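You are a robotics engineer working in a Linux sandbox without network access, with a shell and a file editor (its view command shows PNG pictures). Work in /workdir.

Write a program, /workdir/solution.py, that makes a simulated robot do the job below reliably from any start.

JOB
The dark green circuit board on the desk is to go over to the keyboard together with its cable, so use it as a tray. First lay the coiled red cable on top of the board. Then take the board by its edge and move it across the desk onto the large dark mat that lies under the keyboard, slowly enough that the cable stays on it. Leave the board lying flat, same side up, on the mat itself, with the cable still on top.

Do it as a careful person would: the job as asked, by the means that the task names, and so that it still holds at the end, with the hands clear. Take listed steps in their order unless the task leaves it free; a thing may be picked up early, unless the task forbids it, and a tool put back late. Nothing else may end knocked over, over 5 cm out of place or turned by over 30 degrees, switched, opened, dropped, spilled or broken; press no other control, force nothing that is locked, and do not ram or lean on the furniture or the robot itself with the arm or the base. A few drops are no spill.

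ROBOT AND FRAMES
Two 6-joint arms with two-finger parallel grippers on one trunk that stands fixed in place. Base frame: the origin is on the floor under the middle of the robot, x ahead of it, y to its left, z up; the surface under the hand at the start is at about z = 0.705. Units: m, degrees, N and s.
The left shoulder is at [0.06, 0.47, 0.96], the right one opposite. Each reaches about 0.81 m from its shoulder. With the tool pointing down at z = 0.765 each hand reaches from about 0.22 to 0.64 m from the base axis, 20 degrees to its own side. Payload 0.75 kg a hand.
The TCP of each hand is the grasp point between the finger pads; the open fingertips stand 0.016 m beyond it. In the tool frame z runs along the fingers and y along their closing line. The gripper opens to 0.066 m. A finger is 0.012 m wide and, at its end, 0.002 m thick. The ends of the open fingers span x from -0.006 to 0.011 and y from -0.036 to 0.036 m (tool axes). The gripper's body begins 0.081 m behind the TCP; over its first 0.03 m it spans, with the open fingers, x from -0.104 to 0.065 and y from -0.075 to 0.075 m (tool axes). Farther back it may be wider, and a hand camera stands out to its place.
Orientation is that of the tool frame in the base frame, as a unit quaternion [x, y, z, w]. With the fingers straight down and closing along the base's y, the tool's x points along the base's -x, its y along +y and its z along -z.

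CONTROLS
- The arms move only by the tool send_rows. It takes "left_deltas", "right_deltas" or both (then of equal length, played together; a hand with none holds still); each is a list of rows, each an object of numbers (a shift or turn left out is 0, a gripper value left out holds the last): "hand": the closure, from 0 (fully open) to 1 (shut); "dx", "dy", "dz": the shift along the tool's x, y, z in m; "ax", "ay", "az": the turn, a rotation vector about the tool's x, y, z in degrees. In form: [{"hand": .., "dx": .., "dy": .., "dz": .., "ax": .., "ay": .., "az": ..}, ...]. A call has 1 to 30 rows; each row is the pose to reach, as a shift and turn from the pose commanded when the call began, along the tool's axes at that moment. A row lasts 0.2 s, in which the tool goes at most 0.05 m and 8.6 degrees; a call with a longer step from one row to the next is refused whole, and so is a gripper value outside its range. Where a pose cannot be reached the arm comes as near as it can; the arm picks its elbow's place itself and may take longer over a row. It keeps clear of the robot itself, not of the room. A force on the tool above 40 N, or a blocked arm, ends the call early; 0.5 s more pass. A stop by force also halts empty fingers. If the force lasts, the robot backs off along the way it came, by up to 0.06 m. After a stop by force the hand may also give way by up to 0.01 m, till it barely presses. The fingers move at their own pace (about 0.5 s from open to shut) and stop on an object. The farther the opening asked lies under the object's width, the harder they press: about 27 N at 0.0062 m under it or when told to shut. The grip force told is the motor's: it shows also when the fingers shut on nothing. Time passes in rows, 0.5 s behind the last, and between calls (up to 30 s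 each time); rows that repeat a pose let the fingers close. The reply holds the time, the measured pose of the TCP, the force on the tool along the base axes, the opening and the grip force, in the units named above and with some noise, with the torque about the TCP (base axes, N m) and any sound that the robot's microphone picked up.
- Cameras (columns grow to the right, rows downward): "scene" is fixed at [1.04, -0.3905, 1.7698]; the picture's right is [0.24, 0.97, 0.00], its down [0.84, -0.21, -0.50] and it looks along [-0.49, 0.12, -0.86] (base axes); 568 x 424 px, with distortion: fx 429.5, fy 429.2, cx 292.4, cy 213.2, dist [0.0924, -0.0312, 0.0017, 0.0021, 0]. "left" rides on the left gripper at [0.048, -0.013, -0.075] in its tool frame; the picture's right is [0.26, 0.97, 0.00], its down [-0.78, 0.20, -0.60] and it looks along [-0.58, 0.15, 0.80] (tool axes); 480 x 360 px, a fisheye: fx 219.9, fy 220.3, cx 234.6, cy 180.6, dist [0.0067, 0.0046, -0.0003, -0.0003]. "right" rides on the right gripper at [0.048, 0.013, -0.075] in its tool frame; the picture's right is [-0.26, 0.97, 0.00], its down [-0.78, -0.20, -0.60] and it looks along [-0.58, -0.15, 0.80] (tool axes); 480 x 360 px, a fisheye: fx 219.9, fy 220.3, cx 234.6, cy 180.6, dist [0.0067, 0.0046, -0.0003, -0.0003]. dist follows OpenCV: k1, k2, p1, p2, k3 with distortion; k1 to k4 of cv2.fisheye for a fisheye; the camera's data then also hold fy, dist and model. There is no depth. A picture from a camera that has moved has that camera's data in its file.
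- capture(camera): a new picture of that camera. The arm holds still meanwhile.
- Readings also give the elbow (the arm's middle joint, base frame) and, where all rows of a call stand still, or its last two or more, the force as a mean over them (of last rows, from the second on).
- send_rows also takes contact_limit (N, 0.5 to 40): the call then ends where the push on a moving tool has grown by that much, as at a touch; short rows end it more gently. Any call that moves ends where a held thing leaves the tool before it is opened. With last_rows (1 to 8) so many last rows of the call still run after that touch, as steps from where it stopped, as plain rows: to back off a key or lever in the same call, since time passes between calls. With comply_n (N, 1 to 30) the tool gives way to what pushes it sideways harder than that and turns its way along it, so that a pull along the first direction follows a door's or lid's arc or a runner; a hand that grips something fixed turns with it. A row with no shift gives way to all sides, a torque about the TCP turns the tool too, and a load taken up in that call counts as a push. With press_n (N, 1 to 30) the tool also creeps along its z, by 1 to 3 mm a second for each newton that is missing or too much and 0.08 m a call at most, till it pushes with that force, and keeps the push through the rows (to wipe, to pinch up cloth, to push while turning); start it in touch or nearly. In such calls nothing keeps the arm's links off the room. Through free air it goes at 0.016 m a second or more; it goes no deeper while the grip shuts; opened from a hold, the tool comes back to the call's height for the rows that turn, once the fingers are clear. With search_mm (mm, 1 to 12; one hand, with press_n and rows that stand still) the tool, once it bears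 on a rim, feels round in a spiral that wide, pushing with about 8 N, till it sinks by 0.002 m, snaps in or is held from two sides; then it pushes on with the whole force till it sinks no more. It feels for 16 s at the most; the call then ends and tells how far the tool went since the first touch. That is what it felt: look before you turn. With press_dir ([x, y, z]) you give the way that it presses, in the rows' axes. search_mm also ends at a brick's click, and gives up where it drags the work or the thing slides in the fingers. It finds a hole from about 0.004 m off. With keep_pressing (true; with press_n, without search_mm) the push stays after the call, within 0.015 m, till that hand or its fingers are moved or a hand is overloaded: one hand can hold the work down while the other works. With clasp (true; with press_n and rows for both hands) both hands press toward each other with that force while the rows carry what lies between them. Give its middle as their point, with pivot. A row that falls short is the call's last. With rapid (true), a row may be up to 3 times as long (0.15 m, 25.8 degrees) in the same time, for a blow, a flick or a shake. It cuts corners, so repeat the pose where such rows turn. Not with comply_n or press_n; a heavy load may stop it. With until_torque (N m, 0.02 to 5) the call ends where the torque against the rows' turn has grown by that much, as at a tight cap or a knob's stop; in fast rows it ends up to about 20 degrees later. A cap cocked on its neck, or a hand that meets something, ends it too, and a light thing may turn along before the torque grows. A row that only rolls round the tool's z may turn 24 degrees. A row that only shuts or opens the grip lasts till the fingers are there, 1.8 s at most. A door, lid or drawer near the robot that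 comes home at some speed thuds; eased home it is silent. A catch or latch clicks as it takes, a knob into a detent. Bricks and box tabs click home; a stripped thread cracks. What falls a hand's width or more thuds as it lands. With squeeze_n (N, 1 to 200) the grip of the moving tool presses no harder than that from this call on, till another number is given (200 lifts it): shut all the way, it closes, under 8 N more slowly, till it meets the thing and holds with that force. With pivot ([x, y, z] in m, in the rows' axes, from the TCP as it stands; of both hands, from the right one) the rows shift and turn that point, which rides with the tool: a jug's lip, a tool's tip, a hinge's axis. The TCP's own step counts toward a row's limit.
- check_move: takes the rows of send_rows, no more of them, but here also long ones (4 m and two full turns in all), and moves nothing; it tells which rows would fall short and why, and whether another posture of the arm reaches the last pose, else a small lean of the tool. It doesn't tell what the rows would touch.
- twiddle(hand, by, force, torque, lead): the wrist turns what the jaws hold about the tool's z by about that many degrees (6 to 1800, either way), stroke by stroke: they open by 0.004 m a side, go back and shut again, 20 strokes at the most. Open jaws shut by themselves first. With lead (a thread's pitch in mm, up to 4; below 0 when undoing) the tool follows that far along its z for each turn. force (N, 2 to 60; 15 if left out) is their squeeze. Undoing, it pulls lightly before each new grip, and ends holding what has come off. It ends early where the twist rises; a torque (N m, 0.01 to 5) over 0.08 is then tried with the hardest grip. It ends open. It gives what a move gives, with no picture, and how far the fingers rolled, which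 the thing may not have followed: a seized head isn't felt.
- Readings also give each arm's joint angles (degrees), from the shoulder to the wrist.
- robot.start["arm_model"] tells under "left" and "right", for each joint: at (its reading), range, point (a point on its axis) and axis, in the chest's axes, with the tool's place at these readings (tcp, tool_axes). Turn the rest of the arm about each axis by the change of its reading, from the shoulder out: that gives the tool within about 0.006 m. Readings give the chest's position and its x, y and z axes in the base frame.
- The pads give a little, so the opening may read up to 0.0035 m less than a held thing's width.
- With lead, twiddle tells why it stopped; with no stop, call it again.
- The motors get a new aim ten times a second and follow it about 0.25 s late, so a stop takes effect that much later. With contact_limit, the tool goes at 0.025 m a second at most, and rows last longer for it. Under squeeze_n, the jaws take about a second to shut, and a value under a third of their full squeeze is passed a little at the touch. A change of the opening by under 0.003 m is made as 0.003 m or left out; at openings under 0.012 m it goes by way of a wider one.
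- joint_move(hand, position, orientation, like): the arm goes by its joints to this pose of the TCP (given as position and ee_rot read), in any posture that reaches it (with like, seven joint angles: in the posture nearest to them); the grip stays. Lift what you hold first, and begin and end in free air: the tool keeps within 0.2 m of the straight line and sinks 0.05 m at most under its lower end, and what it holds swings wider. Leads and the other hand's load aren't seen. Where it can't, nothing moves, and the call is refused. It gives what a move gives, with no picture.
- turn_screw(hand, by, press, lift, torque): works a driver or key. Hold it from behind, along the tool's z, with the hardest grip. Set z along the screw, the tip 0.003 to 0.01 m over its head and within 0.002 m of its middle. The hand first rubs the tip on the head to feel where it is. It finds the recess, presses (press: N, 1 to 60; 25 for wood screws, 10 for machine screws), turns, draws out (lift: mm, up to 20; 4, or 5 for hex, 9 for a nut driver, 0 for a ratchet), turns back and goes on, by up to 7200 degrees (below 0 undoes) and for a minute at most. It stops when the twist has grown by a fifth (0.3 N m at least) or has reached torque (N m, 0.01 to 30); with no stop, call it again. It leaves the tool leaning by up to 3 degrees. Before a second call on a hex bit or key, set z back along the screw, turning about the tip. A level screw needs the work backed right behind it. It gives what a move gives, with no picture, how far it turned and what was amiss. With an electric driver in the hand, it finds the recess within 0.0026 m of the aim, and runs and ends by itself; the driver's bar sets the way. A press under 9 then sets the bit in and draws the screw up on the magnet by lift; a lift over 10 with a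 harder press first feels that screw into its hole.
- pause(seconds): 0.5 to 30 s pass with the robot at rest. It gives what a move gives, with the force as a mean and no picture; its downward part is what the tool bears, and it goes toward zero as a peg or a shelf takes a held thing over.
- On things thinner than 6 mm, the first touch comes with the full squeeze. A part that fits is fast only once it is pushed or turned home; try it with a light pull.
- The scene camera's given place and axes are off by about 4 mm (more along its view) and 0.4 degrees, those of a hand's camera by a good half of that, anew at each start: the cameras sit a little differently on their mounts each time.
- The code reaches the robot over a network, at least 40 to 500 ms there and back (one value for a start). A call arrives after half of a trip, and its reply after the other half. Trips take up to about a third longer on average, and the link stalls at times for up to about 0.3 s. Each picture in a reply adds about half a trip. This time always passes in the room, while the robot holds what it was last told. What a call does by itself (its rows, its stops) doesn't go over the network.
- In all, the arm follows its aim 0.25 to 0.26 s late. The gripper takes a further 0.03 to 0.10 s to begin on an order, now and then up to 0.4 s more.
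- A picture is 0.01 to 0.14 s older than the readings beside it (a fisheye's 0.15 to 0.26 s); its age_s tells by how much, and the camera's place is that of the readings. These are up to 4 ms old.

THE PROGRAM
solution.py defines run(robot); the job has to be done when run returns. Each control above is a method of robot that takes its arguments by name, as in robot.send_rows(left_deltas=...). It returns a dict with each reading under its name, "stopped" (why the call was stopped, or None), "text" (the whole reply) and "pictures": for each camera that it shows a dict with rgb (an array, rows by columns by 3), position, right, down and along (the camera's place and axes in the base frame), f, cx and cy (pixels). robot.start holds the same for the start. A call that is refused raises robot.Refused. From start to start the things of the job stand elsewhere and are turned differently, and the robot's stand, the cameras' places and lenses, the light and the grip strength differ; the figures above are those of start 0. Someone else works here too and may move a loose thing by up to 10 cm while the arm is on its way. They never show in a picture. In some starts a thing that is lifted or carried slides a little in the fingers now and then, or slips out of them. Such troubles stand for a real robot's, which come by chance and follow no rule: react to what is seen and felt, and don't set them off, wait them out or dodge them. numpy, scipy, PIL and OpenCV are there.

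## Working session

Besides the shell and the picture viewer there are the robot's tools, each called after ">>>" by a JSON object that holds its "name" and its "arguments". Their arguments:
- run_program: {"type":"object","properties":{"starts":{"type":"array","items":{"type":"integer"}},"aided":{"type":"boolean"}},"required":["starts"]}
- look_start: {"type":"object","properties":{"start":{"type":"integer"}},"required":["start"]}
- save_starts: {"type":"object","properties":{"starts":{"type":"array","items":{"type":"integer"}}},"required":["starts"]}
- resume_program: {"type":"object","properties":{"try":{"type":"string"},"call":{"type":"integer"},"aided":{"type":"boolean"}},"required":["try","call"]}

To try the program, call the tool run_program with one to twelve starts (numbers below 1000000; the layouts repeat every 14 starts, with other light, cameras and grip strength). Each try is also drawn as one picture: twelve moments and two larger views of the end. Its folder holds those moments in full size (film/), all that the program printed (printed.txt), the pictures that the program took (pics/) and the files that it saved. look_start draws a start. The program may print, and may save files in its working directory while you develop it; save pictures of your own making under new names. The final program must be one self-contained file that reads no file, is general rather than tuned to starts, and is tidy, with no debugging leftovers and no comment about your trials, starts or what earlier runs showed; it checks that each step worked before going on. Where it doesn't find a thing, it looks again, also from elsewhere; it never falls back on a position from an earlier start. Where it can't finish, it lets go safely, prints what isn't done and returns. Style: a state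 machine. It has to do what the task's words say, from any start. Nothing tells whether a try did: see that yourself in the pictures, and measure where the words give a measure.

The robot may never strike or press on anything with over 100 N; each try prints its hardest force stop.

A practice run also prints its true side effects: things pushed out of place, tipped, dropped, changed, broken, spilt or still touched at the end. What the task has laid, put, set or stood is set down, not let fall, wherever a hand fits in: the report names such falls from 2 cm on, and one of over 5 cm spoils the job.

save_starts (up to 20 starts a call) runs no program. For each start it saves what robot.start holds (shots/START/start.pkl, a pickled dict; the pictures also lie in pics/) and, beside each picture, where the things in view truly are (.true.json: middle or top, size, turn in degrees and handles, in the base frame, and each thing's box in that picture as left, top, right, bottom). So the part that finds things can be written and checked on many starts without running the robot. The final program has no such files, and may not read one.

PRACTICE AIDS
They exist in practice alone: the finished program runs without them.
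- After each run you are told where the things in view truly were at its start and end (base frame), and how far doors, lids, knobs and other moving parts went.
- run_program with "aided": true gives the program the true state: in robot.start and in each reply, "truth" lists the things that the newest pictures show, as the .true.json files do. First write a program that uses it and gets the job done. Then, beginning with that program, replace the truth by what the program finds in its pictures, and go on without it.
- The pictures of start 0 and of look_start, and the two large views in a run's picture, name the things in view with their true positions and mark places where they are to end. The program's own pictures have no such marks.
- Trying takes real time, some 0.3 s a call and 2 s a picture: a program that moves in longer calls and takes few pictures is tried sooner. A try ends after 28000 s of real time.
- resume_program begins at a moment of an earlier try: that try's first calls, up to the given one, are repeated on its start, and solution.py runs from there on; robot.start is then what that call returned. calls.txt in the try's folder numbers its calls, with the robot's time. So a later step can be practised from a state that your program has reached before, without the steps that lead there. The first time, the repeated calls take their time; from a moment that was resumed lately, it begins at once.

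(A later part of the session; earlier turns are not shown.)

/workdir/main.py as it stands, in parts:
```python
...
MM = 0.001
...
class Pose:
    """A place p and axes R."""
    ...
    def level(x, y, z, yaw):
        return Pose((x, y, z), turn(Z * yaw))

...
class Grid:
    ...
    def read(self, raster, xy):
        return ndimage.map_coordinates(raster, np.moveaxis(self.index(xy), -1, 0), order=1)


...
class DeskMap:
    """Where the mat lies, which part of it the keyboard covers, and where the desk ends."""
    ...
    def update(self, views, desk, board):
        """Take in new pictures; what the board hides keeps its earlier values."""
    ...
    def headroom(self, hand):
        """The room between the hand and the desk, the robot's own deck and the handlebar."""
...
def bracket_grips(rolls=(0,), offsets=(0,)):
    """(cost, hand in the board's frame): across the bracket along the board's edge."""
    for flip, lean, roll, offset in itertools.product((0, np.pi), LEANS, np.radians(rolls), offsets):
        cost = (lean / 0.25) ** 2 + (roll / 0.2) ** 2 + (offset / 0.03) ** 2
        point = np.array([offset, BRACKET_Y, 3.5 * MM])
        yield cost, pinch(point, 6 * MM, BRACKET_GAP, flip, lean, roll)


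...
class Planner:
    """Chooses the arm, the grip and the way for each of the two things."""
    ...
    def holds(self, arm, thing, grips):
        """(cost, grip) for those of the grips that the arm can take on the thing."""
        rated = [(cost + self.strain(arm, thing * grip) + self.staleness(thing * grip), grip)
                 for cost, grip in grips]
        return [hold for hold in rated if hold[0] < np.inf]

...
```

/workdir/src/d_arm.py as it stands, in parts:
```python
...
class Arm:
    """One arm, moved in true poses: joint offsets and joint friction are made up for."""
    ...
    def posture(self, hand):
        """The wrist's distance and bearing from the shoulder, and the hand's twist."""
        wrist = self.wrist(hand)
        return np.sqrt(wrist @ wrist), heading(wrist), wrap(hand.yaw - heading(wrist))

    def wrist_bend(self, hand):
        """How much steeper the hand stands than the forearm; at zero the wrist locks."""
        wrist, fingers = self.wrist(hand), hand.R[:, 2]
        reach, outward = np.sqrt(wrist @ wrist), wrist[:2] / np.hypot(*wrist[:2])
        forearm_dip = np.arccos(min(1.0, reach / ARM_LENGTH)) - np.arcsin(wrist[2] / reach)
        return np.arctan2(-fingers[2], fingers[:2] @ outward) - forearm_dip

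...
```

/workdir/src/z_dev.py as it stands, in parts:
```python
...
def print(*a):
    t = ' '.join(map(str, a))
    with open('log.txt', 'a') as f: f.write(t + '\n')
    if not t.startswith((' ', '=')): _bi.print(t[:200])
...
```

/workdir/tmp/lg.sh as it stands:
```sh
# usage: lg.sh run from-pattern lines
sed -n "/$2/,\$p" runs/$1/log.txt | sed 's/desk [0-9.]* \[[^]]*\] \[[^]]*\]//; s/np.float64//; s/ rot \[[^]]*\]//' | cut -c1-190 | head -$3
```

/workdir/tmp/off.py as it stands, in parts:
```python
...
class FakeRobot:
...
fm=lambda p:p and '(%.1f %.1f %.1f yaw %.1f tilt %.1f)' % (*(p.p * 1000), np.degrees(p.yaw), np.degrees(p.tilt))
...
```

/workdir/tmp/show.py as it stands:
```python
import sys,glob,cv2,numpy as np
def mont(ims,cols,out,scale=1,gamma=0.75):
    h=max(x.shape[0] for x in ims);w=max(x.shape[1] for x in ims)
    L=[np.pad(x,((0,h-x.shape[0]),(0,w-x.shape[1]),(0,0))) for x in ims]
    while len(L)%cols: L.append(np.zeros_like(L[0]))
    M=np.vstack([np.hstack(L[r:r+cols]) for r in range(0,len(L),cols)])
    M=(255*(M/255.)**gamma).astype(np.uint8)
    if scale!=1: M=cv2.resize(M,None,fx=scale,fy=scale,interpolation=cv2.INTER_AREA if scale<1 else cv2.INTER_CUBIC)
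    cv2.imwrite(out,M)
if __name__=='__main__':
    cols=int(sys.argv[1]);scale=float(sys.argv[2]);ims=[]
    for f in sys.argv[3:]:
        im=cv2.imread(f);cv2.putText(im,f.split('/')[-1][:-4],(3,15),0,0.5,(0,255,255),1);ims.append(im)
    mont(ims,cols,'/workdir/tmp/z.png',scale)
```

>>> {"name": "run_program", "arguments": {"starts": [14,15,16,18,19,20]}}

```text
start 14: the program ran to its end; ended at 185 s after 107 calls; force stops 0; side effects: none; picture: runs/015_start14/film.png
truly, at the start (base frame, m): coiled cable middle [0.401, 0.077, 0.712], turned -142.0 degrees; sound card middle [0.429, 0.242, 0.714], turned -76.0 degrees; desk pad middle [0.417, -0.41, 0.696], turned -90.0 degrees; control key middle [0.486, -0.269, 0.726], slid to -0.0 (shut 0.0, open 0.004); function key middle [0.47, -0.289, 0.726], slid to -0.0 (shut 0.0, open 0.004); alt key middle [0.454, -0.307, 0.726], slid to -0.0 (shut 0.0, open 0.004); shift key middle [0.496, -0.287, 0.727], slid to -0.0 (shut 0.0, open 0.004); letter z key middle [0.476, -0.311, 0.727], slid to -0.0 (shut 0.0, open 0.004); letter x key middle [0.464, -0.325, 0.727], slid to -0.0 (shut 0.0, open 0.004); caps lock key middle [0.514, -0.296, 0.728], slid to -0.0 (shut 0.0, open 0.004); letter a key middle [0.497, -0.316, 0.728], slid to -0.0 (shut 0.0, open 0.004); letter c key middle [0.452, -0.34, 0.727], slid to -0.0 (shut 0.0, open 0.004); letter s key middle [0.485, -0.33, 0.728], slid to -0.0 (shut 0.0, open 0.004); letter v key middle [0.44, -0.354, 0.727], slid to -0.0 (shut 0.0, open 0.004); tab key middle [0.53, -0.306, 0.729], slid to -0.0 (shut 0.0, open 0.004); space key middle [0.404, -0.367, 0.726], slid to -0.0 (shut 0.0, open 0.004)
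truly, at the end (base frame, m): coiled cable middle [0.412, -0.132, 0.719], turned 176.0 degrees; sound card middle [0.418, -0.133, 0.716], turned -91.0 degrees; desk pad middle [0.417, -0.41, 0.696], turned -90.0 degrees; second alt key middle [0.353, -0.427, 0.726], slid to -0.0 (shut 0.0, open 0.004); comma key middle [0.391, -0.412, 0.727], slid to -0.0 (shut 0.0, open 0.004); space key middle [0.404, -0.367, 0.726], slid to -0.0 (shut 0.0, open 0.004); dot key middle [0.378, -0.427, 0.727], slid to -0.0 (shut 0.0, open 0.004); letter m key middle [0.403, -0.398, 0.727], slid to -0.0 (shut 0.0, open 0.004); slash key middle [0.366, -0.441, 0.727], slid to -0.0 (shut 0.0, open 0.004); menu key middle [0.338, -0.445, 0.726], slid to -0.0 (shut 0.0, open 0.004); letter n key middle [0.415, -0.383, 0.727], slid to -0.0 (shut 0.0, open 0.004); letter l key middle [0.399, -0.432, 0.728], slid to -0.0 (shut 0.0, open 0.004); letter k key middle [0.411, -0.417, 0.728], slid to -0.0 (shut 0.0, open 0.004); semicolon key middle [0.387, -0.446, 0.728], slid to -0.0 (shut 0.0, open 0.004); letter b key middle [0.427, -0.369, 0.727], slid to -0.0 (shut 0.0, open 0.004); letter j key middle [0.424, -0.403, 0.728], slid to -0.0 (shut 0.0, open 0.004)
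truly, parts that move: control key slides from 0 (shut) to 4 (open) mm: -0 at the start, -0 to -0 on the way, -0 at the end; function key slides from 0 (shut) to 4 (open) mm: -0 at the start, -0 to -0 on the way, -0 at the end; alt key slides from 0 (shut) to 4 (open) mm: -0 at the start, -0 to -0 on the way, -0 at the end; shift key slides from 0 (shut) to 4 (open) mm: -0 at the start, -0 to -0 on the way, -0 at the end; letter z key slides from 0 (shut) to 4 (open) mm: -0 at the start, -0 to -0 on the way, -0 at the end; letter x key slides from 0 (shut) to 4 (open) mm: -0 at the start, -0 to -0 on the way, -0 at the end; caps lock key slides from 0 (shut) to 4 (open) mm: -0 at the start, -0 to -0 on the way, -0 at the end; letter a key slides from 0 (shut) to 4 (open) mm: -0 at the start, -0 to -0 on the way, -0 at the end
Done: the board lies on the mat with the cable on top.
end board (421.9 -126.7 706.6 yaw -90.1 tilt 0.3) margins 25 24

start 15: the program ran to its end; ended at 237 s after 114 calls; force stops 0; side effects: none; picture: runs/015_start15/film.png
truly, at the start (base frame, m): coiled cable middle [0.42, 0.055, 0.712], turned -90.0 degrees; sound card middle [0.403, 0.235, 0.714], turned 135.0 degrees; desk pad middle [0.417, -0.41, 0.696], turned -90.0 degrees; control key middle [0.486, -0.269, 0.726], slid to -0.0 (shut 0.0, open 0.004); function key middle [0.469, -0.289, 0.726], slid to -0.0 (shut 0.0, open 0.004); shift key middle [0.496, -0.287, 0.727], slid to -0.0 (shut 0.0, open 0.004); alt key middle [0.454, -0.308, 0.726], slid to -0.0 (shut 0.0, open 0.004); letter z key middle [0.476, -0.311, 0.727], slid to -0.0 (shut 0.0, open 0.004); caps lock key middle [0.514, -0.296, 0.728], slid to -0.0 (shut 0.0, open 0.004);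 letter x key middle [0.464, -0.325, 0.727], slid to -0.0 (shut 0.0, open 0.004); letter a key middle [0.497, -0.316, 0.728], slid to -0.0 (shut 0.0, open 0.004); letter c key middle [0.452, -0.34, 0.727], slid to -0.0 (shut 0.0, open 0.004); letter s key middle [0.485, -0.33, 0.728], slid to -0.0 (shut 0.0, open 0.004); tab key middle [0.53, -0.306, 0.729], slid to -0.0 (shut 0.0, open 0.004); letter q key middle [0.515, -0.324, 0.729], slid to -0.0 (shut 0.0, open 0.004); letter d key middle [0.472, -0.345, 0.728], slid to -0.0 (shut 0.0, open 0.004)
truly, at the end (base frame, m): coiled cable middle [0.455, -0.133, 0.719], turned 0.0 degrees; sound card middle [0.446, -0.134, 0.716], turned 90.0 degrees; desk pad middle [0.417, -0.41, 0.696], turned -90.0 degrees; space key middle [0.404, -0.367, 0.726], slid to -0.0 (shut 0.0, open 0.004); second alt key middle [0.353, -0.427, 0.726], slid to -0.0 (shut 0.0, open 0.004); comma key middle [0.391, -0.412, 0.727], slid to -0.0 (shut 0.0, open 0.004); letter m key middle [0.403, -0.398, 0.727], slid to -0.0 (shut 0.0, open 0.004); dot key middle [0.378, -0.427, 0.727], slid to -0.0 (shut 0.0, open 0.004); letter n key middle [0.415, -0.383, 0.727], slid to -0.0 (shut 0.0, open 0.004); slash key middle [0.366, -0.441, 0.727], slid to -0.0 (shut 0.0, open 0.004); menu key middle [0.338, -0.446, 0.726], slid to -0.0 (shut 0.0, open 0.004); letter b key middle [0.427, -0.369, 0.727], slid to -0.0 (shut 0.0, open 0.004); letter k key middle [0.411, -0.417, 0.728], slid to -0.0 (shut 0.0, open 0.004); letter l key middle [0.399, -0.432, 0.728], slid to -0.0 (shut 0.0, open 0.004); letter j key middle [0.423, -0.403, 0.728], slid to -0.0 (shut 0.0, open 0.004); semicolon key middle [0.387, -0.446, 0.728], slid to -0.0 (shut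 0.0, open 0.004)
truly, parts that move: control key slides from 0 (shut) to 4 (open) mm: -0 at the start, -0 to -0 on the way, -0 at the end; function key slides from 0 (shut) to 4 (open) mm: -0 at the start, -0 to -0 on the way, -0 at the end; shift key slides from 0 (shut) to 4 (open) mm: -0 at the start, -0 to -0 on the way, -0 at the end; alt key slides from 0 (shut) to 4 (open) mm: -0 at the start, -0 to -0 on the way, -0 at the end; letter z key slides from 0 (shut) to 4 (open) mm: -0 at the start, -0 to -0 on the way, -0 at the end; caps lock key slides from 0 (shut) to 4 (open) mm: -0 at the start, -0 to -0 on the way, -0 at the end; letter x key slides from 0 (shut) to 4 (open) mm: -0 at the start, -0 to -0 on the way, -0 at the end; letter a key slides from 0 (shut) to 4 (open) mm: -0 at the start, -0 to -0 on the way, -0 at the end
move_board: the board is slipping from the fingers
move_board: the board is slipping from the fingers
Done: the board lies on the mat with the cable on top.
end board (447.3 -136.1 706.6 yaw 90.0 tilt 0.2) margins 30 26

start 16: the program ran to its end; ended at 188 s after 88 calls; force stops 0; side effects: none; picture: runs/015_start16/film.png
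truly, at the start (base frame, m): coiled cable middle [0.437, 0.118, 0.712], turned -67.0 degrees; sound card middle [0.491, 0.32, 0.714], turned -113.0 degrees; desk pad middle [0.417, -0.36, 0.696], turned -90.0 degrees; control key middle [0.486, -0.219, 0.726], slid to -0.0 (shut 0.0, open 0.004); function key middle [0.47, -0.239, 0.726], slid to -0.0 (shut 0.0, open 0.004); alt key middle [0.454, -0.257, 0.726], slid to -0.0 (shut 0.0, open 0.004); shift key middle [0.496, -0.237, 0.727], slid to -0.0 (shut 0.0, open 0.004); letter z key middle [0.476, -0.261, 0.727], slid to -0.0 (shut 0.0, open 0.004); letter x key middle [0.464, -0.275, 0.727], slid to -0.0 (shut 0.0, open 0.004); caps lock key middle [0.514, -0.246, 0.728], slid to -0.0 (shut 0.0, open 0.004); letter c key middle [0.452, -0.29, 0.727], slid to -0.0 (shut 0.0, open 0.004); letter a key middle [0.497, -0.266, 0.728], slid to -0.0 (shut 0.0, open 0.004); letter s key middle [0.485, -0.28, 0.728], slid to -0.0 (shut 0.0, open 0.004); letter v key middle [0.44, -0.304, 0.727], slid to -0.0 (shut 0.0, open 0.004); space key middle [0.404, -0.317, 0.726], slid to -0.0 (shut 0.0, open 0.004); letter d key middle [0.473, -0.295, 0.728], slid to -0.0 (shut 0.0, open 0.004)
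truly, at the end (base frame, m): coiled cable middle [0.417, -0.078, 0.719], turned -5.0 degrees; sound card middle [0.41, -0.077, 0.716], turned 90.0 degrees; desk pad middle [0.417, -0.36, 0.696], turned -90.0 degrees; second alt key middle [0.353, -0.377, 0.726], slid to -0.0 (shut 0.0, open 0.004); menu key middle [0.338, -0.395, 0.726], slid to -0.0 (shut 0.0, open 0.004); slash key middle [0.366, -0.391, 0.727], slid to -0.0 (shut 0.0, open 0.004); dot key middle [0.378, -0.377, 0.727], slid to -0.0 (shut 0.0, open 0.004); comma key middle [0.391, -0.362, 0.727], slid to -0.0 (shut 0.0, open 0.004); semicolon key middle [0.387, -0.396, 0.728], slid to -0.0 (shut 0.0, open 0.004); second shift key middle [0.343, -0.419, 0.727], slid to -0.0 (shut 0.0, open 0.004); quote key middle [0.375, -0.411, 0.728], slid to -0.0 (shut 0.0, open 0.004); letter l key middle [0.399, -0.382, 0.728], slid to -0.0 (shut 0.0, open 0.004); second control key middle [0.321, -0.415, 0.726], slid to -0.0 (shut 0.0, open 0.004); letter m key middle [0.403, -0.348, 0.727], slid to -0.0 (shut 0.0, open 0.004); letter k key middle [0.411, -0.367, 0.728], slid to -0.0 (shut 0.0, open 0.004); enter key middle [0.355, -0.434, 0.728], slid to -0.0 (shut 0.0, open 0.004)
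truly, parts that move: control key slides from 0 (shut) to 4 (open) mm: -0 at the start, -0 to -0 on the way, -0 at the end; function key slides from 0 (shut) to 4 (open) mm: -0 at the start, -0 to -0 on the way, -0 at the end; alt key slides from 0 (shut) to 4 (open) mm: -0 at the start, -0 to -0 on the way, -0 at the end; shift key slides from 0 (shut) to 4 (open) mm: -0 at the start, -0 to -0 on the way, -0 at the end; letter z key slides from 0 (shut) to 4 (open) mm: -0 at the start, -0 to -0 on the way, -0 at the end; letter x key slides from 0 (shut) to 4 (open) mm: -0 at the start, -0 to -0 on the way, -0 at the end; caps lock key slides from 0 (shut) to 4 (open) mm: -0 at the start, -0 to -0 on the way, -0 at the end; letter c key slides from 0 (shut) to 4 (open) mm: -0 at the start, -0 to -0 on the way, -0 at the end
move_board: the board is slipping from the fingers
Done: the board lies on the mat with the cable on top.
end board (406.4 -90.7 705.1 yaw 89.1 tilt 0.3) margins 21 30

start 18: the program ran to its end; ended at 197 s after 101 calls; force stops 0; side effects: none; picture: runs/015_start18/film.png
truly, at the start (base frame, m): coiled cable middle [0.417, 0.083, 0.712], turned -18.0 degrees; sound card middle [0.537, 0.245, 0.714], turned 178.0 degrees; desk pad middle [0.417, -0.41, 0.696], turned -90.0 degrees; control key middle [0.486, -0.269, 0.726], slid to -0.0 (shut 0.0, open 0.004); function key middle [0.469, -0.289, 0.726], slid to -0.0 (shut 0.0, open 0.004); alt key middle [0.454, -0.308, 0.726], slid to -0.0 (shut 0.0, open 0.004); shift key middle [0.496, -0.287, 0.727], slid to -0.0 (shut 0.0, open 0.004); letter z key middle [0.476, -0.311, 0.727], slid to -0.0 (shut 0.0, open 0.004); letter x key middle [0.464, -0.325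, 0.727], slid to -0.0 (shut 0.0, open 0.004); caps lock key middle [0.514, -0.296, 0.728], slid to -0.0 (shut 0.0, open 0.004); letter c key middle [0.452, -0.34, 0.727], slid to -0.0 (shut 0.0, open 0.004); letter v key middle [0.44, -0.354, 0.727], slid to -0.0 (shut 0.0, open 0.004); letter d key middle [0.472, -0.345, 0.728], slid to -0.0 (shut 0.0, open 0.004); space key middle [0.404, -0.367, 0.726], slid to -0.0 (shut 0.0, open 0.004); letter b key middle [0.427, -0.369, 0.727], slid to -0.0 (shut 0.0, open 0.004); letter f key middle [0.46, -0.359, 0.728], slid to -0.0 (shut 0.0, open 0.004)
truly, at the end (base frame, m): coiled cable middle [0.427, -0.129, 0.719], turned 2.0 degrees; sound card middle [0.418, -0.128, 0.716], turned 91.0 degrees; desk pad middle [0.417, -0.41, 0.696], turned -90.0 degrees; space key middle [0.404, -0.367, 0.726], slid to -0.0 (shut 0.0, open 0.004); second alt key middle [0.353, -0.427, 0.726], slid to -0.0 (shut 0.0, open 0.004); comma key middle [0.391, -0.412, 0.727], slid to -0.0 (shut 0.0, open 0.004); letter m key middle [0.403, -0.398, 0.727], slid to -0.0 (shut 0.0, open 0.004); dot key middle [0.378, -0.427, 0.727], slid to -0.0 (shut 0.0, open 0.004); letter n key middle [0.415, -0.383, 0.727], slid to -0.0 (shut 0.0, open 0.004); slash key middle [0.366, -0.441, 0.727], slid to -0.0 (shut 0.0, open 0.004); letter b key middle [0.427, -0.369, 0.727], slid to -0.0 (shut 0.0, open 0.004); letter k key middle [0.411, -0.417, 0.728], slid to -0.0 (shut 0.0, open 0.004); menu key middle [0.338, -0.446, 0.726], slid to -0.0 (shut 0.0, open 0.004); letter l key middle [0.399, -0.432, 0.728], slid to -0.0 (shut 0.0, open 0.004); letter j key middle [0.423, -0.403, 0.728], slid to -0.0 (shut 0.0, open 0.004); semicolon key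 middle [0.387, -0.446, 0.728], slid to -0.0 (shut 0.0, open 0.004)
truly, parts that move: control key slides from 0 (shut) to 4 (open) mm: -0 at the start, -0 to -0 on the way, -0 at the end; function key slides from 0 (shut) to 4 (open) mm: -0 at the start, -0 to -0 on the way, -0 at the end; alt key slides from 0 (shut) to 4 (open) mm: -0 at the start, -0 to -0 on the way, -0 at the end; shift key slides from 0 (shut) to 4 (open) mm: -0 at the start, -0 to -0 on the way, -0 at the end; letter z key slides from 0 (shut) to 4 (open) mm: -0 at the start, -0 to -0 on the way, -0 at the end; letter x key slides from 0 (shut) to 4 (open) mm: -0 at the start, -0 to -0 on the way, -0 at the end; caps lock key slides from 0 (shut) to 4 (open) mm: -0 at the start, -0 to -0 on the way, -0 at the end; letter c key slides from 0 (shut) to 4 (open) mm: -0 at the start, -0 to -0 on the way, -0 at the end
Done: the board lies on the mat with the cable on top.
end board (422.3 -133.3 708.3 yaw 90.4 tilt 0.3) margins 30 31

start 19: the program ran to its end; ended at 114 s after 52 calls; force stops 0; side effects: none; picture: runs/015_start19/film.png
truly, at the start (base frame, m): coiled cable middle [0.436, 0.022, 0.712], turned 92.0 degrees; sound card middle [0.595, 0.172, 0.714], turned -80.0 degrees; desk pad middle [0.417, -0.46, 0.696], turned -90.0 degrees; control key middle [0.486, -0.319, 0.726], slid to -0.0 (shut 0.0, open 0.004); function key middle [0.47, -0.339, 0.726], slid to -0.0 (shut 0.0, open 0.004); shift key middle [0.496, -0.337, 0.727], slid to -0.0 (shut 0.0, open 0.004); alt key middle [0.454, -0.357, 0.726], slid to -0.0 (shut 0.0, open 0.004); letter z key middle [0.476, -0.361, 0.727], slid to -0.0 (shut 0.0, open 0.004); caps lock key middle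 [0.514, -0.346, 0.728], slid to -0.0 (shut 0.0, open 0.004); letter x key middle [0.464, -0.375, 0.727], slid to -0.0 (shut 0.0, open 0.004); letter a key middle [0.497, -0.366, 0.728], slid to -0.0 (shut 0.0, open 0.004); letter s key middle [0.485, -0.38, 0.728], slid to -0.0 (shut 0.0, open 0.004); letter c key middle [0.452, -0.39, 0.727], slid to -0.0 (shut 0.0, open 0.004); tab key middle [0.53, -0.356, 0.729], slid to -0.0 (shut 0.0, open 0.004); letter q key middle [0.515, -0.374, 0.729], slid to -0.0 (shut 0.0, open 0.004); letter d key middle [0.473, -0.395, 0.728], slid to -0.0 (shut 0.0, open 0.004)
truly, at the end (base frame, m): coiled cable middle [0.585, 0.173, 0.717], turned -177.0 degrees; sound card middle [0.595, 0.172, 0.714], turned -80.0 degrees; desk pad middle [0.417, -0.46, 0.696], turned -90.0 degrees; space key middle [0.404, -0.417, 0.726], slid to -0.0 (shut 0.0, open 0.004); letter n key middle [0.415, -0.433, 0.727], slid to -0.0 (shut 0.0, open 0.004); letter b key middle [0.427, -0.419, 0.727], slid to -0.0 (shut 0.0, open 0.004); letter m key middle [0.403, -0.448, 0.727], slid to -0.0 (shut 0.0, open 0.004); letter v key middle [0.44, -0.404, 0.727], slid to -0.0 (shut 0.0, open 0.004); comma key middle [0.391, -0.462, 0.727], slid to -0.0 (shut 0.0, open 0.004); letter c key middle [0.452, -0.39, 0.727], slid to -0.0 (shut 0.0, open 0.004); second alt key middle [0.353, -0.477, 0.726], slid to -0.0 (shut 0.0, open 0.004); alt key middle [0.454, -0.357, 0.726], slid to -0.0 (shut 0.0, open 0.004); dot key middle [0.378, -0.477, 0.727], slid to -0.0 (shut 0.0, open 0.004); letter h key middle [0.436, -0.438, 0.728], slid to -0.0 (shut 0.0, open 0.004); letter j key middle [0.424, -0.453, 0.728], slid to -0.0 (shut 0.0, open 0.004);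 letter g key middle [0.448, -0.424, 0.728], slid to -0.0 (shut 0.0, open 0.004)
truly, parts that move: control key slides from 0 (shut) to 4 (open) mm: -0 at the start, -0 to -0 on the way, -0 at the end; function key slides from 0 (shut) to 4 (open) mm: -0 at the start, -0 to -0 on the way, -0 at the end; shift key slides from 0 (shut) to 4 (open) mm: -0 at the start, -0 to -0 on the way, -0 at the end; alt key slides from 0 (shut) to 4 (open) mm: -0 at the start, -0 to -0 on the way, -0 at the end; letter z key slides from 0 (shut) to 4 (open) mm: -0 at the start, -0 to -0 on the way, -0 at the end; caps lock key slides from 0 (shut) to 4 (open) mm: -0 at the start, -0 to -0 on the way, -0 at the end; letter x key slides from 0 (shut) to 4 (open) mm: -0 at the start, -0 to -0 on the way, -0 at the end; letter a key slides from 0 (shut) to 4 (open) mm: -0 at the start, -0 to -0 on the way, -0 at the end
take_board: no arm reaches the board's bracket
take_board: no arm reaches the board's bracket
take_board: no arm reaches the board's bracket
take_board: no arm reaches the board's bracket
take_board: no arm reaches the board's bracket
take_board: no arm reaches the board's bracket
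take_board: no arm reaches the board's bracket
take_board: no arm reaches the board's bracket
take_board: no arm reaches the board's bracket
Not done: the board was not seen lying flat on the mat.
end board (598.4 182.3 704.3 yaw -79.5 tilt 0.0) margins -340 373

start 20: the program ran to its end; ended at 286 s after 156 calls; force stops 0; side effects: none; picture: runs/015_start20/film.png
truly, at the start (base frame, m): coiled cable middle [0.434, 0.062, 0.712], turned -54.0 degrees; sound card middle [0.61, 0.217, 0.714], turned 5.0 degrees; desk pad middle [0.417, -0.41, 0.696], turned -90.0 degrees; control key middle [0.486, -0.269, 0.726], slid to -0.0 (shut 0.0, open 0.004); function key middle [0.469, -0.289, 0.726], slid to -0.0 (shut 0.0, open 0.004); alt key middle [0.454, -0.308, 0.726], slid to -0.0 (shut 0.0, open 0.004); shift key middle [0.496, -0.287, 0.727], slid to -0.0 (shut 0.0, open 0.004); letter z key middle [0.476, -0.311, 0.727], slid to -0.0 (shut 0.0, open 0.004); letter x key middle [0.464, -0.325, 0.727], slid to -0.0 (shut 0.0, open 0.004); caps lock key middle [0.514, -0.296, 0.728], slid to -0.0 (shut 0.0, open 0.004); letter a key middle [0.497, -0.316, 0.728], slid to -0.0 (shut 0.0, open 0.004); letter c key middle [0.452, -0.34, 0.727], slid to -0.0 (shut 0.0, open 0.004); letter s key middle [0.485, -0.33, 0.728], slid to -0.0 (shut 0.0, open 0.004); tab key middle [0.53, -0.306, 0.729], slid to -0.0 (shut 0.0, open 0.004); letter v key middle [0.44, -0.354, 0.727], slid to -0.0 (shut 0.0, open 0.004); letter d key middle [0.472, -0.345, 0.728], slid to -0.0 (shut 0.0, open 0.004)
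truly, at the end (base frame, m): coiled cable middle [0.603, -0.168, 0.718], turned -22.0 degrees; sound card middle [0.588, -0.165, 0.716], turned 60.0 degrees; desk pad middle [0.417, -0.41, 0.696], turned -90.0 degrees; space key middle [0.404, -0.367, 0.726], slid to -0.0 (shut 0.0, open 0.004); second alt key middle [0.353, -0.427, 0.726], slid to -0.0 (shut 0.0, open 0.004); comma key middle [0.391, -0.412, 0.727], slid to -0.0 (shut 0.0, open 0.004); letter m key middle [0.403, -0.398, 0.727], slid to -0.0 (shut 0.0, open 0.004); dot key middle [0.378, -0.427, 0.727], slid to -0.0 (shut 0.0, open 0.004); letter n key middle [0.415, -0.383, 0.727], slid to -0.0 (shut 0.0, open 0.004); slash key middle [0.366, -0.441, 0.727], slid to -0.0 (shut 0.0, open 0.004); menu key middle [0.338, -0.446, 0.726], slid to -0.0 (shut 0.0, open 0.004); letter k key middle [0.411, -0.417, 0.728], slid to -0.0 (shut 0.0, open 0.004); letter b key middle [0.427, -0.369, 0.727], slid to -0.0 (shut 0.0, open 0.004); letter l key middle [0.399, -0.432, 0.728], slid to -0.0 (shut 0.0, open 0.004); letter j key middle [0.423, -0.403, 0.728], slid to -0.0 (shut 0.0, open 0.004); semicolon key middle [0.387, -0.446, 0.728], slid to -0.0 (shut 0.0, open 0.004)
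truly, parts that move: control key slides from 0 (shut) to 4 (open) mm: -0 at the start, -0 to -0 on the way, -0 at the end; function key slides from 0 (shut) to 4 (open) mm: -0 at the start, -0 to -0 on the way, -0 at the end; alt key slides from 0 (shut) to 4 (open) mm: -0 at the start, -0 to -0 on the way, -0 at the end; shift key slides from 0 (shut) to 4 (open) mm: -0 at the start, -0 to -0 on the way, -0 at the end; letter z key slides from 0 (shut) to 4 (open) mm: -0 at the start, -0 to -0 on the way, -0 at the end; letter x key slides from 0 (shut) to 4 (open) mm: -0 at the start, -0 to -0 on the way, -0 at the end; caps lock key slides from 0 (shut) to 4 (open) mm: -0 at the start, -0 to -0 on the way, -0 at the end; letter a key slides from 0 (shut) to 4 (open) mm: -0 at the start, -0 to -0 on the way, -0 at the end
move_board: the board is slipping from the fingers
move_board: the left arm was stopped: stopped in row 5 (left hand): the held thing left the tool; the commanded pose is now the measured one
move_board: the left arm was stopped: stopped in row 12 (left hand): the held thing left the tool; the commanded pose is now the measured one
move_board: the board is slipping from the fingers
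Done: the board lies on the mat with the cable on top.
end board (590.6 -162.9 707.5 yaw 59.8 tilt 0.1) margins 30 29
```

```bash
cd /workdir && sh tmp/lg.sh 015_start20 '== take_board' 130
```

```text
== take_board call 34 t 64
  way left grip (2.2 82.2 21.0 yaw -0.0 tilt 10.0) to (405.0 25.0 706.1 yaw 90.0 tilt 0.0) rows 43 lift 0.013000000000000001 reach 0.542 0.546 margins -135 185 room 30
   35 l to (606.1 297.9 786.1 yaw 4.9 tilt 10.0) miss [-0.4 -1.7 -0.5] F [ 4 -1  4] gap 66.0
   36 board [25, 0.4] True True (611.1 215.8 704.8 yaw 4.9 tilt 0.0)  
   37 l to (606.3 297.9 747.8 yaw 4.9 tilt 10.0) miss [-1.3 -1.8 -0.8] F [ 3 -1  6] gap 13.5
   38 watch True [32, 0.7] (610.9 215.7 704.8 yaw 5.0 tilt 0.0)
   39 l to (606.0 297.7 725.8 yaw 5.0 tilt 10.0) miss [-0.6 -1.2  0.3] F [-19   6   6] gap 13.5
   40 watch True [33, 0.7] (611.0 215.5 704.8 yaw 4.8 tilt 0.0)
   41 gap 0.0 -> 0.5 force 30.9 hand (606.3 296.7 726.3 yaw 4.8 tilt 10.0)
   42 inhand True [44, 0.4] tip [ 0.8 81.6  4.6] board (611.1 215.3 704.9 yaw 4.8 tilt 0.3) 
== move_board call 42 t 76
   43 l to (605.9 297.3 739.2 yaw 5.0 tilt 9.9) miss [-1.6 -1.3 -1.7] F [ 19  -7 -10] gap 0.5
   44 inhand True [40, 0.4] tip [ 1.2 81.9 15.9] board (608.8 214.1 705.3 yaw 4.8 tilt 0.4) 
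move_board: the board is slipping from the fingers
== recover call 44 t 78
   45 l to (604.5 296.0 736.3 yaw 5.0 tilt 9.5) miss [0.3 0.3 0.2] F [-8  3  6] gap 0.5
   46 gap 14.0 -> 14.5 force 0.0 hand (604.7 295.7 737.0 yaw 4.9 tilt 9.6)
   47 l to (604.7 295.7 767.0 yaw 4.9 tilt 9.6) miss [ 0.8 -1.   1.5] F [20 -7 -8] gap 14.5
== inspect call 47 t 84
   50 board [29, 0.3] True True (609.2 214.8 704.8 yaw 4.8 tilt 0.0)  
   50 cable (614.6 221.3 708.8 yaw -78.0 tilt 0.0) rel (5.9 6.0 4.0 yaw -82.8 tilt 0.0)
== take_board call 50 t 88
  way left grip (-5.7 82.2 19.6 yaw 180.0 tilt 10.0) to (405.0 25.0 705.8 yaw 90.0 tilt 0.0) rows 42 lift 0.013000000000000001 reach 0.534 0.553 margins -135 185 room 30
   52 l to (596.6 296.2 784.4 yaw -175.2 tilt 10.0) miss [0.2 0.7 0.2] F [ 6 -2  6] gap 65.5
   53 board [23, 0.6] True True (609.2 214.6 704.9 yaw 4.9 tilt 0.0)  
   54 l to (596.5 296.0 746.5 yaw -175.1 tilt 10.0) miss [-0.1  0.6  0.7] F [-17   6   6] gap 14.5
   55 watch True [34, 0.8] (609.3 214.4 704.9 yaw 4.8 tilt 0.0)
   56 l to (596.7 295.8 724.5 yaw -175.2 tilt 10.0) miss [-0.2  0.1 -0.4] F [-19   7   6] gap 14.5
   57 watch True [37, 1.2] (609.2 214.1 704.9 yaw 4.8 tilt 0.0)
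   58 gap 0.0 -> 0.5 force 29.8 hand (597.4 295.8 724.2 yaw -175.4 tilt 10.1)
   59 inhand True [48, 0.6] tip [ 1.1 81.9  3.6] board (609.6 214.6 705.2 yaw 4.6 tilt 0.4) 
== move_board call 59 t 108
   60 l to (596.7 296.0 736.4 yaw -175.1 tilt 9.8) miss [-0.9 -0.4 -2.9] F [ 20  -8 -12] gap 0.5
   61 inhand True [48, 0.9] tip [ 1.  82.3  6. ] board (608.0 214.0 712.3 yaw 4.5 tilt 0.2) 
   STOP time: 112.3
left_position: [0.5664, 0.2703, 0.7416]
left_ee_rot: [0.996, 0.026, 0.09, -0.011]
left_ft_force: [-4.3, 1.2, 0.9]
left_moment: [0.07, -0.12, -0.09]
left_finger_gap: 0.0
left_finger_force: 21.9
left_joint angles: [23.5, 49.6, 0.0, 75.2, -7.6, 46.6, -148.7]
left_elbow: [0.3051, 0.3631, 1.1089]
right_position: [0.3362, -0.3608, 0.9852]
right_ee_rot: [0.0, 1.0, 0.008, 0.005]
right_ft_force
move_board: the left arm was stopped: stopped in row 5 (left hand): the held thing left the tool; the commanded pose is now the measured one
== recover call 62 t 112
   63 gap 14.0 -> 14.0 force 0.0 hand (567.5 267.2 741.9 yaw -175.1 tilt 10.2)
   64 l to (567.5 267.2 771.9 yaw -175.1 tilt 10.2) miss [2.2 0.4 4.7] F [20 -8 -7] gap 14.0
== inspect call 64 t 116
   68 board [31, 0.3] True True (599.0 203.2 704.9 yaw 6.6 tilt 0.0)  
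   68 cable (604.8 208.6 708.9 yaw -76.7 tilt 0.0) rel (6.3 4.8 4.0 yaw -83.4 tilt 0.0)
== take_board call 68 t 128
  way left grip (2.2 82.2 21.0 yaw -0.0 tilt 10.0) to (405.0 25.0 705.9 yaw 90.0 tilt 0.0) rows 41 lift 0.013000000000000001 reach 0.533 0.546 margins -135 185 room 41
   69 l to (591.8 285.1 785.9 yaw 6.6 tilt 10.0) miss [-2.2  1.7 -4.4] F [ 6 -3  4] gap 66.0
   70 board [23, 0.5] True True (599.0 203.0 704.9 yaw 6.7 tilt 0.0)  
   71 l to (591.6 284.9 747.9 yaw 6.7 tilt 10.0) miss [-1.7 -0.1 -3.2] F [-18   7   6] gap 13.5
   72 watch True [35, 0.6] (599.3 203.0 704.9 yaw 6.7 tilt 0.0)
   73 l to (591.8 284.9 725.9 yaw 6.7 tilt 10.0) miss [-1.3 -0.3 -0.9] F [-18   7   6] gap 13.5
   74 watch True [36, 0.7] (599.2 203.0 704.9 yaw 6.8 tilt 0.0)
   75 gap 0.0 -> 0.5 force 31.4 hand (591.1 284.1 725.0 yaw 6.6 tilt 9.9)
   76 inhand True [38, 0.4] tip [-0.  81.7  4. ] board (599.3 202.8 705.0 yaw 6.6 tilt 0.3) 
== move_board call 76 t 141
   77 l to (590.8 284.3 738.3 yaw 6.6 tilt 9.8) miss [-4.4  2.2 -6.4] F [  7  -2 -10] gap 0.5
   78 inhand True [34, 0.6] tip [-0.1 81.6  4.9] board (594.7 205.5 710.0 yaw 6.7 tilt 1.0) 
   79 l to (590.8 284.2 739.2 yaw 6.7 tilt 9.8) miss [-1.7  0.5 -2.7] F [-3  1 -9] gap 0.5
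   80 inhand True [32, 0.8] tip [-0.4 81.6  5.3] board (597.4 203.7 714.5 yaw 6.5 tilt 0.5) 
   STOP time: 148.6
left_position: [0.5217, 0.2308, 0.7448]
left_ee_rot: [-0.147, 0.985, 0.017, 0.093]
left_ft_force: [-2.7, 1.2, 0.4]
left_mean force: [17.26, -9.04, -8.73]
left_moment: [-0.08, -0.03, 0.06]
left_finger_gap: 0.0
left_finger_force: 24.2
left_joint angles: [30.5, 46.2, 0.0, 81.5, -11.4, 45.7, 55.0]
left_elbow: [0.2818, 0.339, 1.1251]
right_position: [0.336, -0.361, 0.9846]
right_ee_rot: [0.
move_board: the left arm was stopped: stopped in row 12 (left hand): the held thing left the tool; the commanded pose is now the measured one
== recover call 81 t 149
   82 gap 14.0 -> 14.0 force 0.1 hand (522.7 227.7 745.0 yaw 18.9 tilt 10.4)
   83 l to (522.7 227.7 775.0 yaw 18.9 tilt 10.4) miss [ 4.7 -3.3  9.1] F [16 -9 -8] gap 14.0
== inspect call 83 t 152
   86 board [29, 0.4] True True (552.6 153.9 705.0 yaw 17.3 tilt 0.0)  
   86 cable (555.2 157.7 709.0 yaw -64.9 tilt 0.0) rel (3.6 2.8 4.0 yaw -82.2 tilt 0.0)
== take_board call 86 t 157
  way left grip (-4.0 82.2 19.5 yaw 180.0 tilt 0.0) to (405.0 25.0 706.0 yaw 90.0 tilt 0.0) rows 32 lift 0.013000000000000001 reach 0.523 0.521 margins -135 185 room 73
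   88 l to (524.4 231.3 784.5 yaw -162.7 tilt 0.0) miss [3.5 0.5 1.3] F [ 6 -3  4] gap 66.0
   89 board [22, 0.4] True True (552.6 154.1 705.0 yaw 17.4 tilt 0.0)  
   90 l to (524.2 231.4 746.5 yaw -162.6 tilt 0.0) miss [-0.8 -0.6 -0.8] F [-2  2  4] gap 14.0
   91 watch True [35, 0.5] (552.6 153.6 705.0 yaw 17.4 tilt 0.0)
   92 l to (524.3 230.9 724.5 yaw -162.6 tilt 0.0) miss [-1.5 -0.5 -0.6] F [-16   8   6] gap 14.0
   93 watch True [43, 0.8] (552.8 153.6 705.0 yaw 17.3 tilt 0.0)
   94 gap 0.0 -> 0.5 force 31.0 hand (523.5 230.0 723.7 yaw -162.7 tilt 0.1)
   95 inhand True [52, 0.4] tip [-1.4 82.   3. ] board (552.9 153.3 704.9 yaw 17.2 tilt 0.1) 
== move_board call 95 t 177
   96 l to (523.1 230.6 736.9 yaw -162.6 tilt 0.2) miss [-0.8  0.3 -4.5] F [ 19 -10 -11] gap 0.5
   97 inhand True [52, 1.2] tip [-1.2 82.7  4.8] board (551.9 153.6 711.3 yaw 17.3 tilt 0.3) 
   98 l to (523.1 231.4 738.8 yaw -162.9 tilt 0.2) miss [-2.7  0.6 -5.2] F [ 17  -8 -11] gap 0.5
   99 inhand True [53, 1.2] tip [-1.3 82.4  5.1] board (549.9 155.0 711.8 yaw 17.3 tilt 0.6) 
  100 l to (523.1 231.0 739.0 yaw -162.8 tilt 0.2) miss [-2.2  0.6 -3.8] F [-6  1 -8] gap 0.5
  101 inhand True [49, 1.4] tip [-1.6 82.7  5.1] board (550.5 154.3 713.7 yaw 17.1 tilt 0.6) 
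  102 l to (439.4 165.0 739.5 yaw -139.6 tilt 0.2) miss [-0.8  1.1 -2.8] F [ 16 -12 -10] gap 0.5
  103 inhand True [43, 1.6] tip [-1.6 82.7  4.5] board (496.3 106.7 715.8 yaw 40.3 tilt 0.2) 
  104 l to (379.5 91.5 739.1 yaw -106.5 tilt 0.2) miss [-0.5  1.6 -0.6] F [-11  14   2] gap 0.5
  105 inhand True [47, 1.4] tip [-1.7 82.8  5. ] board (460.0 75.0 717.1 yaw 73.4 tilt 0.3) 
  106 l to (322.2 19.3 740.0 yaw -90.1 tilt 0.2) miss [ 0.4  1.3 -1.4] F [-7 15  4] gap 0.5
  107 inhand True [42, 1.4] tip [-1.5 83.4 14.5] board (406.0 26.2 708.3 yaw 90.1 tilt 0.2) 
move_board: the board is slipping from the fingers
== recover call 107 t 194
  108 l to (322.5 20.7 735.5 yaw -90.1 tilt 0.2) miss [ 0.8 -1.7  0.1] F [-10  16   4] gap 0.5
  109 gap 14.0 -> 14.5 force 0.1 hand (323.8 17.8 736.0 yaw -90.1 tilt 0.7)
  110 l to (323.8 17.8 766.0 yaw -90.1 tilt 0.7) miss [-0.4  0.  -0.6] F [ 10 -16  -7] gap 14.5
== inspect call 110 t 199
  113 board [29, 0.3] True True (404.9 23.7 705.3 yaw 89.9 tilt 0.0)  
  113 cable (401.4 25.6 709.3 yaw 8.1 tilt 0.0) rel (1.8 3.5 4.0 yaw -81.9 tilt 0.0)
== take_board call 113 t 206
  way right grip (2.2 82.2 21.0 yaw -0.0 tilt 10.0) to (580.0 -166.0 707.3 yaw 60.0 tilt 0.0) rows 33 lift 0.013000000000000001 reach 0.532 0.537 margins 29 29 room 68
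== change_arm call 114 t 211
  116 board [29, 0.3] True True (406.0 24.7 705.3 yaw 90.1 tilt 0.0)  
  119 board [32, 0.4] True True (406.4 25.1 705.5 yaw 90.1 tilt 0.0)  
  121 board [27, 0.3] True True (406.7 25.4 705.6 yaw 90.1 tilt 0.0)  
== inspect call 121 t 228
  123 board [30, 0.4] True True (406.8 25.6 705.6 yaw 90.1 tilt 0.0)  
  123 cable (403.3 28.2 709.6 yaw 7.7 tilt 0.0) rel (2.6 3.4 4.0 yaw -82.4 tilt 0.0)
  map True [302. -44.]
== take_board call 129 t 240
  way right grip (2.2 82.2 21.0 yaw -0.0 tilt 10.0) to (592.0 -164.0 707.6 yaw 60.0 tilt 0.0) rows 33 lift 0.013000000000000001 reach 0.535 0.548 margins 31 28 room 68
```

```bash
cd /workdir && grep -h "way\|inhand" runs/*_start5/log.txt | tail -32 | cut -c1-200
```

```text
  way left grip (-44.5 78.8 23.4 yaw 3.6 tilt 28.0) to (458.0 182.4 704.1 yaw -79.0 tilt 0.0) rows 15 lift 0.0 reach 0.559 0.430 margins -342 374 room 12
  way left grip (-44.5 78.8 23.4 yaw 3.6 tilt 28.0) to (458.0 182.2 704.2 yaw -79.0 tilt 0.0) rows 15 lift 0.0 reach 0.559 0.430 margins -341 374 room 13
  way left grip (-44.5 78.8 23.4 yaw 3.6 tilt 28.0) to (458.0 182.1 704.1 yaw -78.9 tilt 0.0) rows 15 lift 0.0 reach 0.559 0.430 margins -341 374 room 13
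  way left grip (-44.5 78.8 23.4 yaw 3.6 tilt 28.0) to (458.0 181.5 704.2 yaw -78.9 tilt 0.0) rows 15 lift 0.0 reach 0.559 0.430 margins -341 373 room 13
  way left grip (-44.5 78.8 23.4 yaw 3.6 tilt 28.0) to (458.0 182.0 704.1 yaw -78.7 tilt 0.0) rows 15 lift 0.0 reach 0.558 0.430 margins -341 373 room 12
  cable way left grip (12.7 25.5 20.5 yaw 155.0 tilt 20.0) seat (0.0 10.0 5.0 yaw -90.0 tilt 0.0) reach 0.542 0.560
  cable way left grip (13.6 25.1 19.5 yaw -25.0 tilt 10.0) seat (0.0 -28.0 5.0 yaw 90.0 tilt 0.0) reach 0.509 0.550
  way left grip (-44.5 78.8 23.4 yaw 3.6 tilt 28.0) to (458.0 182.7 704.5 yaw -79.4 tilt 0.0) rows 15 lift 0.0 reach 0.560 0.431 margins -342 377 room 13
   53 inhand False [23, 0.9] tip [-45.5  83.8   6.8] board (597.6 182.9 704.7 yaw -79.4 tilt 0.0)  T:c 589,166,717 y13 t0 s 597,170,714 y-79 t0
   55 inhand False [23, 0.9] tip [-45.5  83.8   6.8] board (597.6 182.9 704.7 yaw -79.4 tilt 0.0)  T:c 522,165,719 y14 t1 s 530,169,715 y-78 t1
   57 inhand False [23, 0.9] tip [-45.5  83.8   6.8] board (597.6 182.9 704.7 yaw -79.4 tilt 0.0)  T:c 453,165,720 y14 t2 s 461,169,717 y-78 t2
   59 inhand False [23, 0.9] tip [-45.5  83.8   6.8] board (597.6 182.9 704.7 yaw -79.4 tilt 0.0)  T:c 451,164,719 y15 t1 s 460,169,716 y-78 t1
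  way left grip (2.2 82.2 21.0 yaw -0.0 tilt 10.0) to (388.0 -75.0 705.6 yaw -0.0 tilt 0.0) rows 40 lift 0.013000000000000001 reach 0.534 0.550 margins -99 106 room 67
   72 inhand True [29, 0.6] tip [ 2.2 81.9  4.5] board (464.4 178.2 705.3 yaw -76.3 tilt 0.1)  T:c 452,165,717 y15 t0 s 461,169,714 y-77 t0
   74 inhand True [28, 0.8] tip [ 1.8 82.4  6.2] board (461.4 179.4 711.0 yaw -76.7 tilt 0.7)  T:c 449,166,723 y15 t1 s 458,170,719 y-77 t1
   76 inhand True [27, 0.7] tip [ 2.  82.   6.1] board (462.2 180.1 715.0 yaw -77.0 tilt 0.2)  T:c 450,167,727 y14 t1 s 459,171,723 y-78 t1
   78 inhand True [25, 0.6] tip [ 1.9 81.7  5.8] board (441.5 107.4 717.7 yaw -65.1 tilt 0.2)  T:c 429,92,729 y26 t1 s 437,98,726 y-66 t1
   80 inhand True [23, 0.6] tip [ 1.6 82.3  5.8] board (426.9 52.7 718.5 yaw -35.7 tilt 0.5)  T:c 418,35,730 y56 t2 s 422,44,727 y-36 t2
   82 inhand True [23, 0.5] tip [ 1.2 82.2  5.9] board (410.6 -0.5 717.7 yaw -5.9 tilt 0.0)  T:c 406,-19,729 y86 t1 s 405,-9,726 y-6 t1
   84 inhand True [23, 0.5] tip [ 1.3 81.8  5.8] board (389.1 -72.5 717.1 yaw -0.3 tilt 0.7)  T:c 384,-91,729 y91 t2 s 382,-81,726 y-1 t2
   86 inhand True [23, 0.4] tip [ 1.3 82.   5.1] board (388.8 -75.6 706.3 yaw -0.1 tilt 0.3)  T:c 384,-94,719 y91 t0 s 382,-84,716 y-1 t0
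  way right grip (2.2 82.2 21.0 yaw -0.0 tilt 10.0) to (568.0 -192.0 706.8 yaw 74.9 tilt 0.0) rows 35 lift 0.013000000000000001 reach 0.566 0.500 margins 28 27 room 66
  way right grip (2.2 82.2 21.0 yaw -0.0 tilt 10.0) to (596.0 -202.0 708.1 yaw 74.9 tilt 0.0) rows 38 lift 0.013000000000000001 reach 0.554 0.518 margins 31 29 room 68
  114 inhand True [33, 0.2] tip [ 1.6 82.9  5.1] board (377.0 -85.0 707.9 yaw -1.4 tilt 0.3)  T:c 384,-94,719 y91 t1 s 382,-85,716 y-1 t1
  116 inhand True [30, 1.1] tip [ 1.6 83.2  6.4] board (376.0 -87.8 713.4 yaw -1.8 tilt 1.6)  T:c 383,-96,723 y91 t0 s 381,-87,720 y-1 t0
  118 inhand True [30, 1.2] tip [ 1.8 83.2  6.5] board (375.5 -86.7 716.3 yaw -1.5 tilt 1.8)  T:c 383,-95,726 y91 t1 s 380,-85,722 y-1 t1
  120 inhand True [30, 1.1] tip [ 1.3 83.2  6.8] board (375.8 -84.9 715.7 yaw -1.1 tilt 1.2)  T:c 383,-94,725 y92 t0 s 380,-84,722 y-1 t0
  122 inhand True [30, 1.0] tip [ 1.5 83.4  7.2] board (443.7 -119.8 720.1 yaw 13.9 tilt 0.1)  T:c 453,-128,730 y107 t1 s 448,-119,727 y15 t1
  124 inhand True [30, 1.2] tip [ 1.6 83.7  6.8] board (487.7 -143.1 721.8 yaw 41.1 tilt 0.1)  T:c 500,-148,731 y134 t1 s 492,-142,728 y42 t1
  126 inhand True [30, 1.7] tip [ 1.2 84.2  8.2] board (531.8 -166.9 721.0 yaw 68.4 tilt 0.2)  T:c 545,-167,731 y162 t2 s 535,-166,728 y70 t2
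  128 inhand True [29, 1.7] tip [ 1.1 84.3  8.4] board (594.4 -202.0 720.4 yaw 75.1 tilt 0.3)  T:c 608,-202,731 y168 t2 s 598,-202,728 y76 t2
  130 inhand True [30, 1.3] tip [ 1.4 84.1  6.7] board (597.3 -200.7 710.4 yaw 74.9 tilt 0.5)  T:c 611,-201,721 y168 t1 s 601,-201,718 y76 t1
```

```bash
cd /workdir && cat > tmp/p2.py <<'EOF'
exec(open('/workdir/tmp/off.py').read())
import time,copy
rb=FakeRobot(5);arms=[Arm(rb,'left'),Arm(rb,'right')]
m=DeskMap();g=m.grid;m.__dict__.update(pickle.load(open('tmp/map5.pkl','rb')));m.grid=g
pl=Planner(arms,m);arm=arms[0]
b=Pose.level(.5984,.1823,.7043,np.radians(-79.5))
grips = bracket_grips(rolls=range(-35, 36, 5), offsets=np.array([-45, -22, 0, 22, 45]) * MM)
over_board = [(cost, grip) for cost, grip in grips if grip.R[1, 2] > -0.01]
H=sorted(pl.holds(arm,b,over_board),key=lambda h:h[0])
print(len(H))
for c,g in H[:10]:
    e=Pose(b.p-X*.14,b.R)
    print('%.1f'%c,fm(g),'reach %.3f %.3f bend %.0f %.0f room %.0f'%(arm.posture(b*g)[0],arm.posture(e*g)[0],np.degrees(arm.wrist_bend(b*g)),np.degrees(arm.wrist_bend(e*g)),1000*m.headroom(b*g)))
EOF
python3 tmp/p2.py
```

```text
90
8.5 (-21.5 78.8 23.4 yaw 3.6 tilt 28.0) reach 0.572 0.445 bend 38 12 room 26
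8.7 (-44.5 78.8 23.4 yaw 3.6 tilt 28.0) reach 0.561 0.431 bend 35 10 room 26
9.2 (-42.6 78.0 22.5 yaw 2.2 tilt 26.8) reach 0.564 0.439 bend 37 14 room 30
9.2 (-44.5 79.6 23.3 yaw 2.7 tilt 24.8) reach 0.575 0.444 bend 43 17 room 29
9.4 (-19.6 78.0 22.5 yaw 2.2 tilt 26.8) reach 0.577 0.454 bend 41 17 room 30
9.5 (-42.7 78.8 22.4 yaw 1.8 tilt 22.3) reach 0.577 0.450 bend 45 20 room 38
9.5 (-21.3 78.0 23.5 yaw 4.5 tilt 31.6) reach 0.560 0.434 bend 30 6 room 18
9.7 (-21.5 79.6 23.3 yaw 2.7 tilt 24.8) reach 0.586 0.457 bend 47 19 room 34
10.2 (0.5 78.8 23.4 yaw 3.6 tilt 28.0) reach 0.584 0.459 bend 41 14 room 26
10.2 (-27.5 78.0 21.1 yaw -177.8 tilt 26.8) reach 0.573 0.449 bend 39 15 room 21
```

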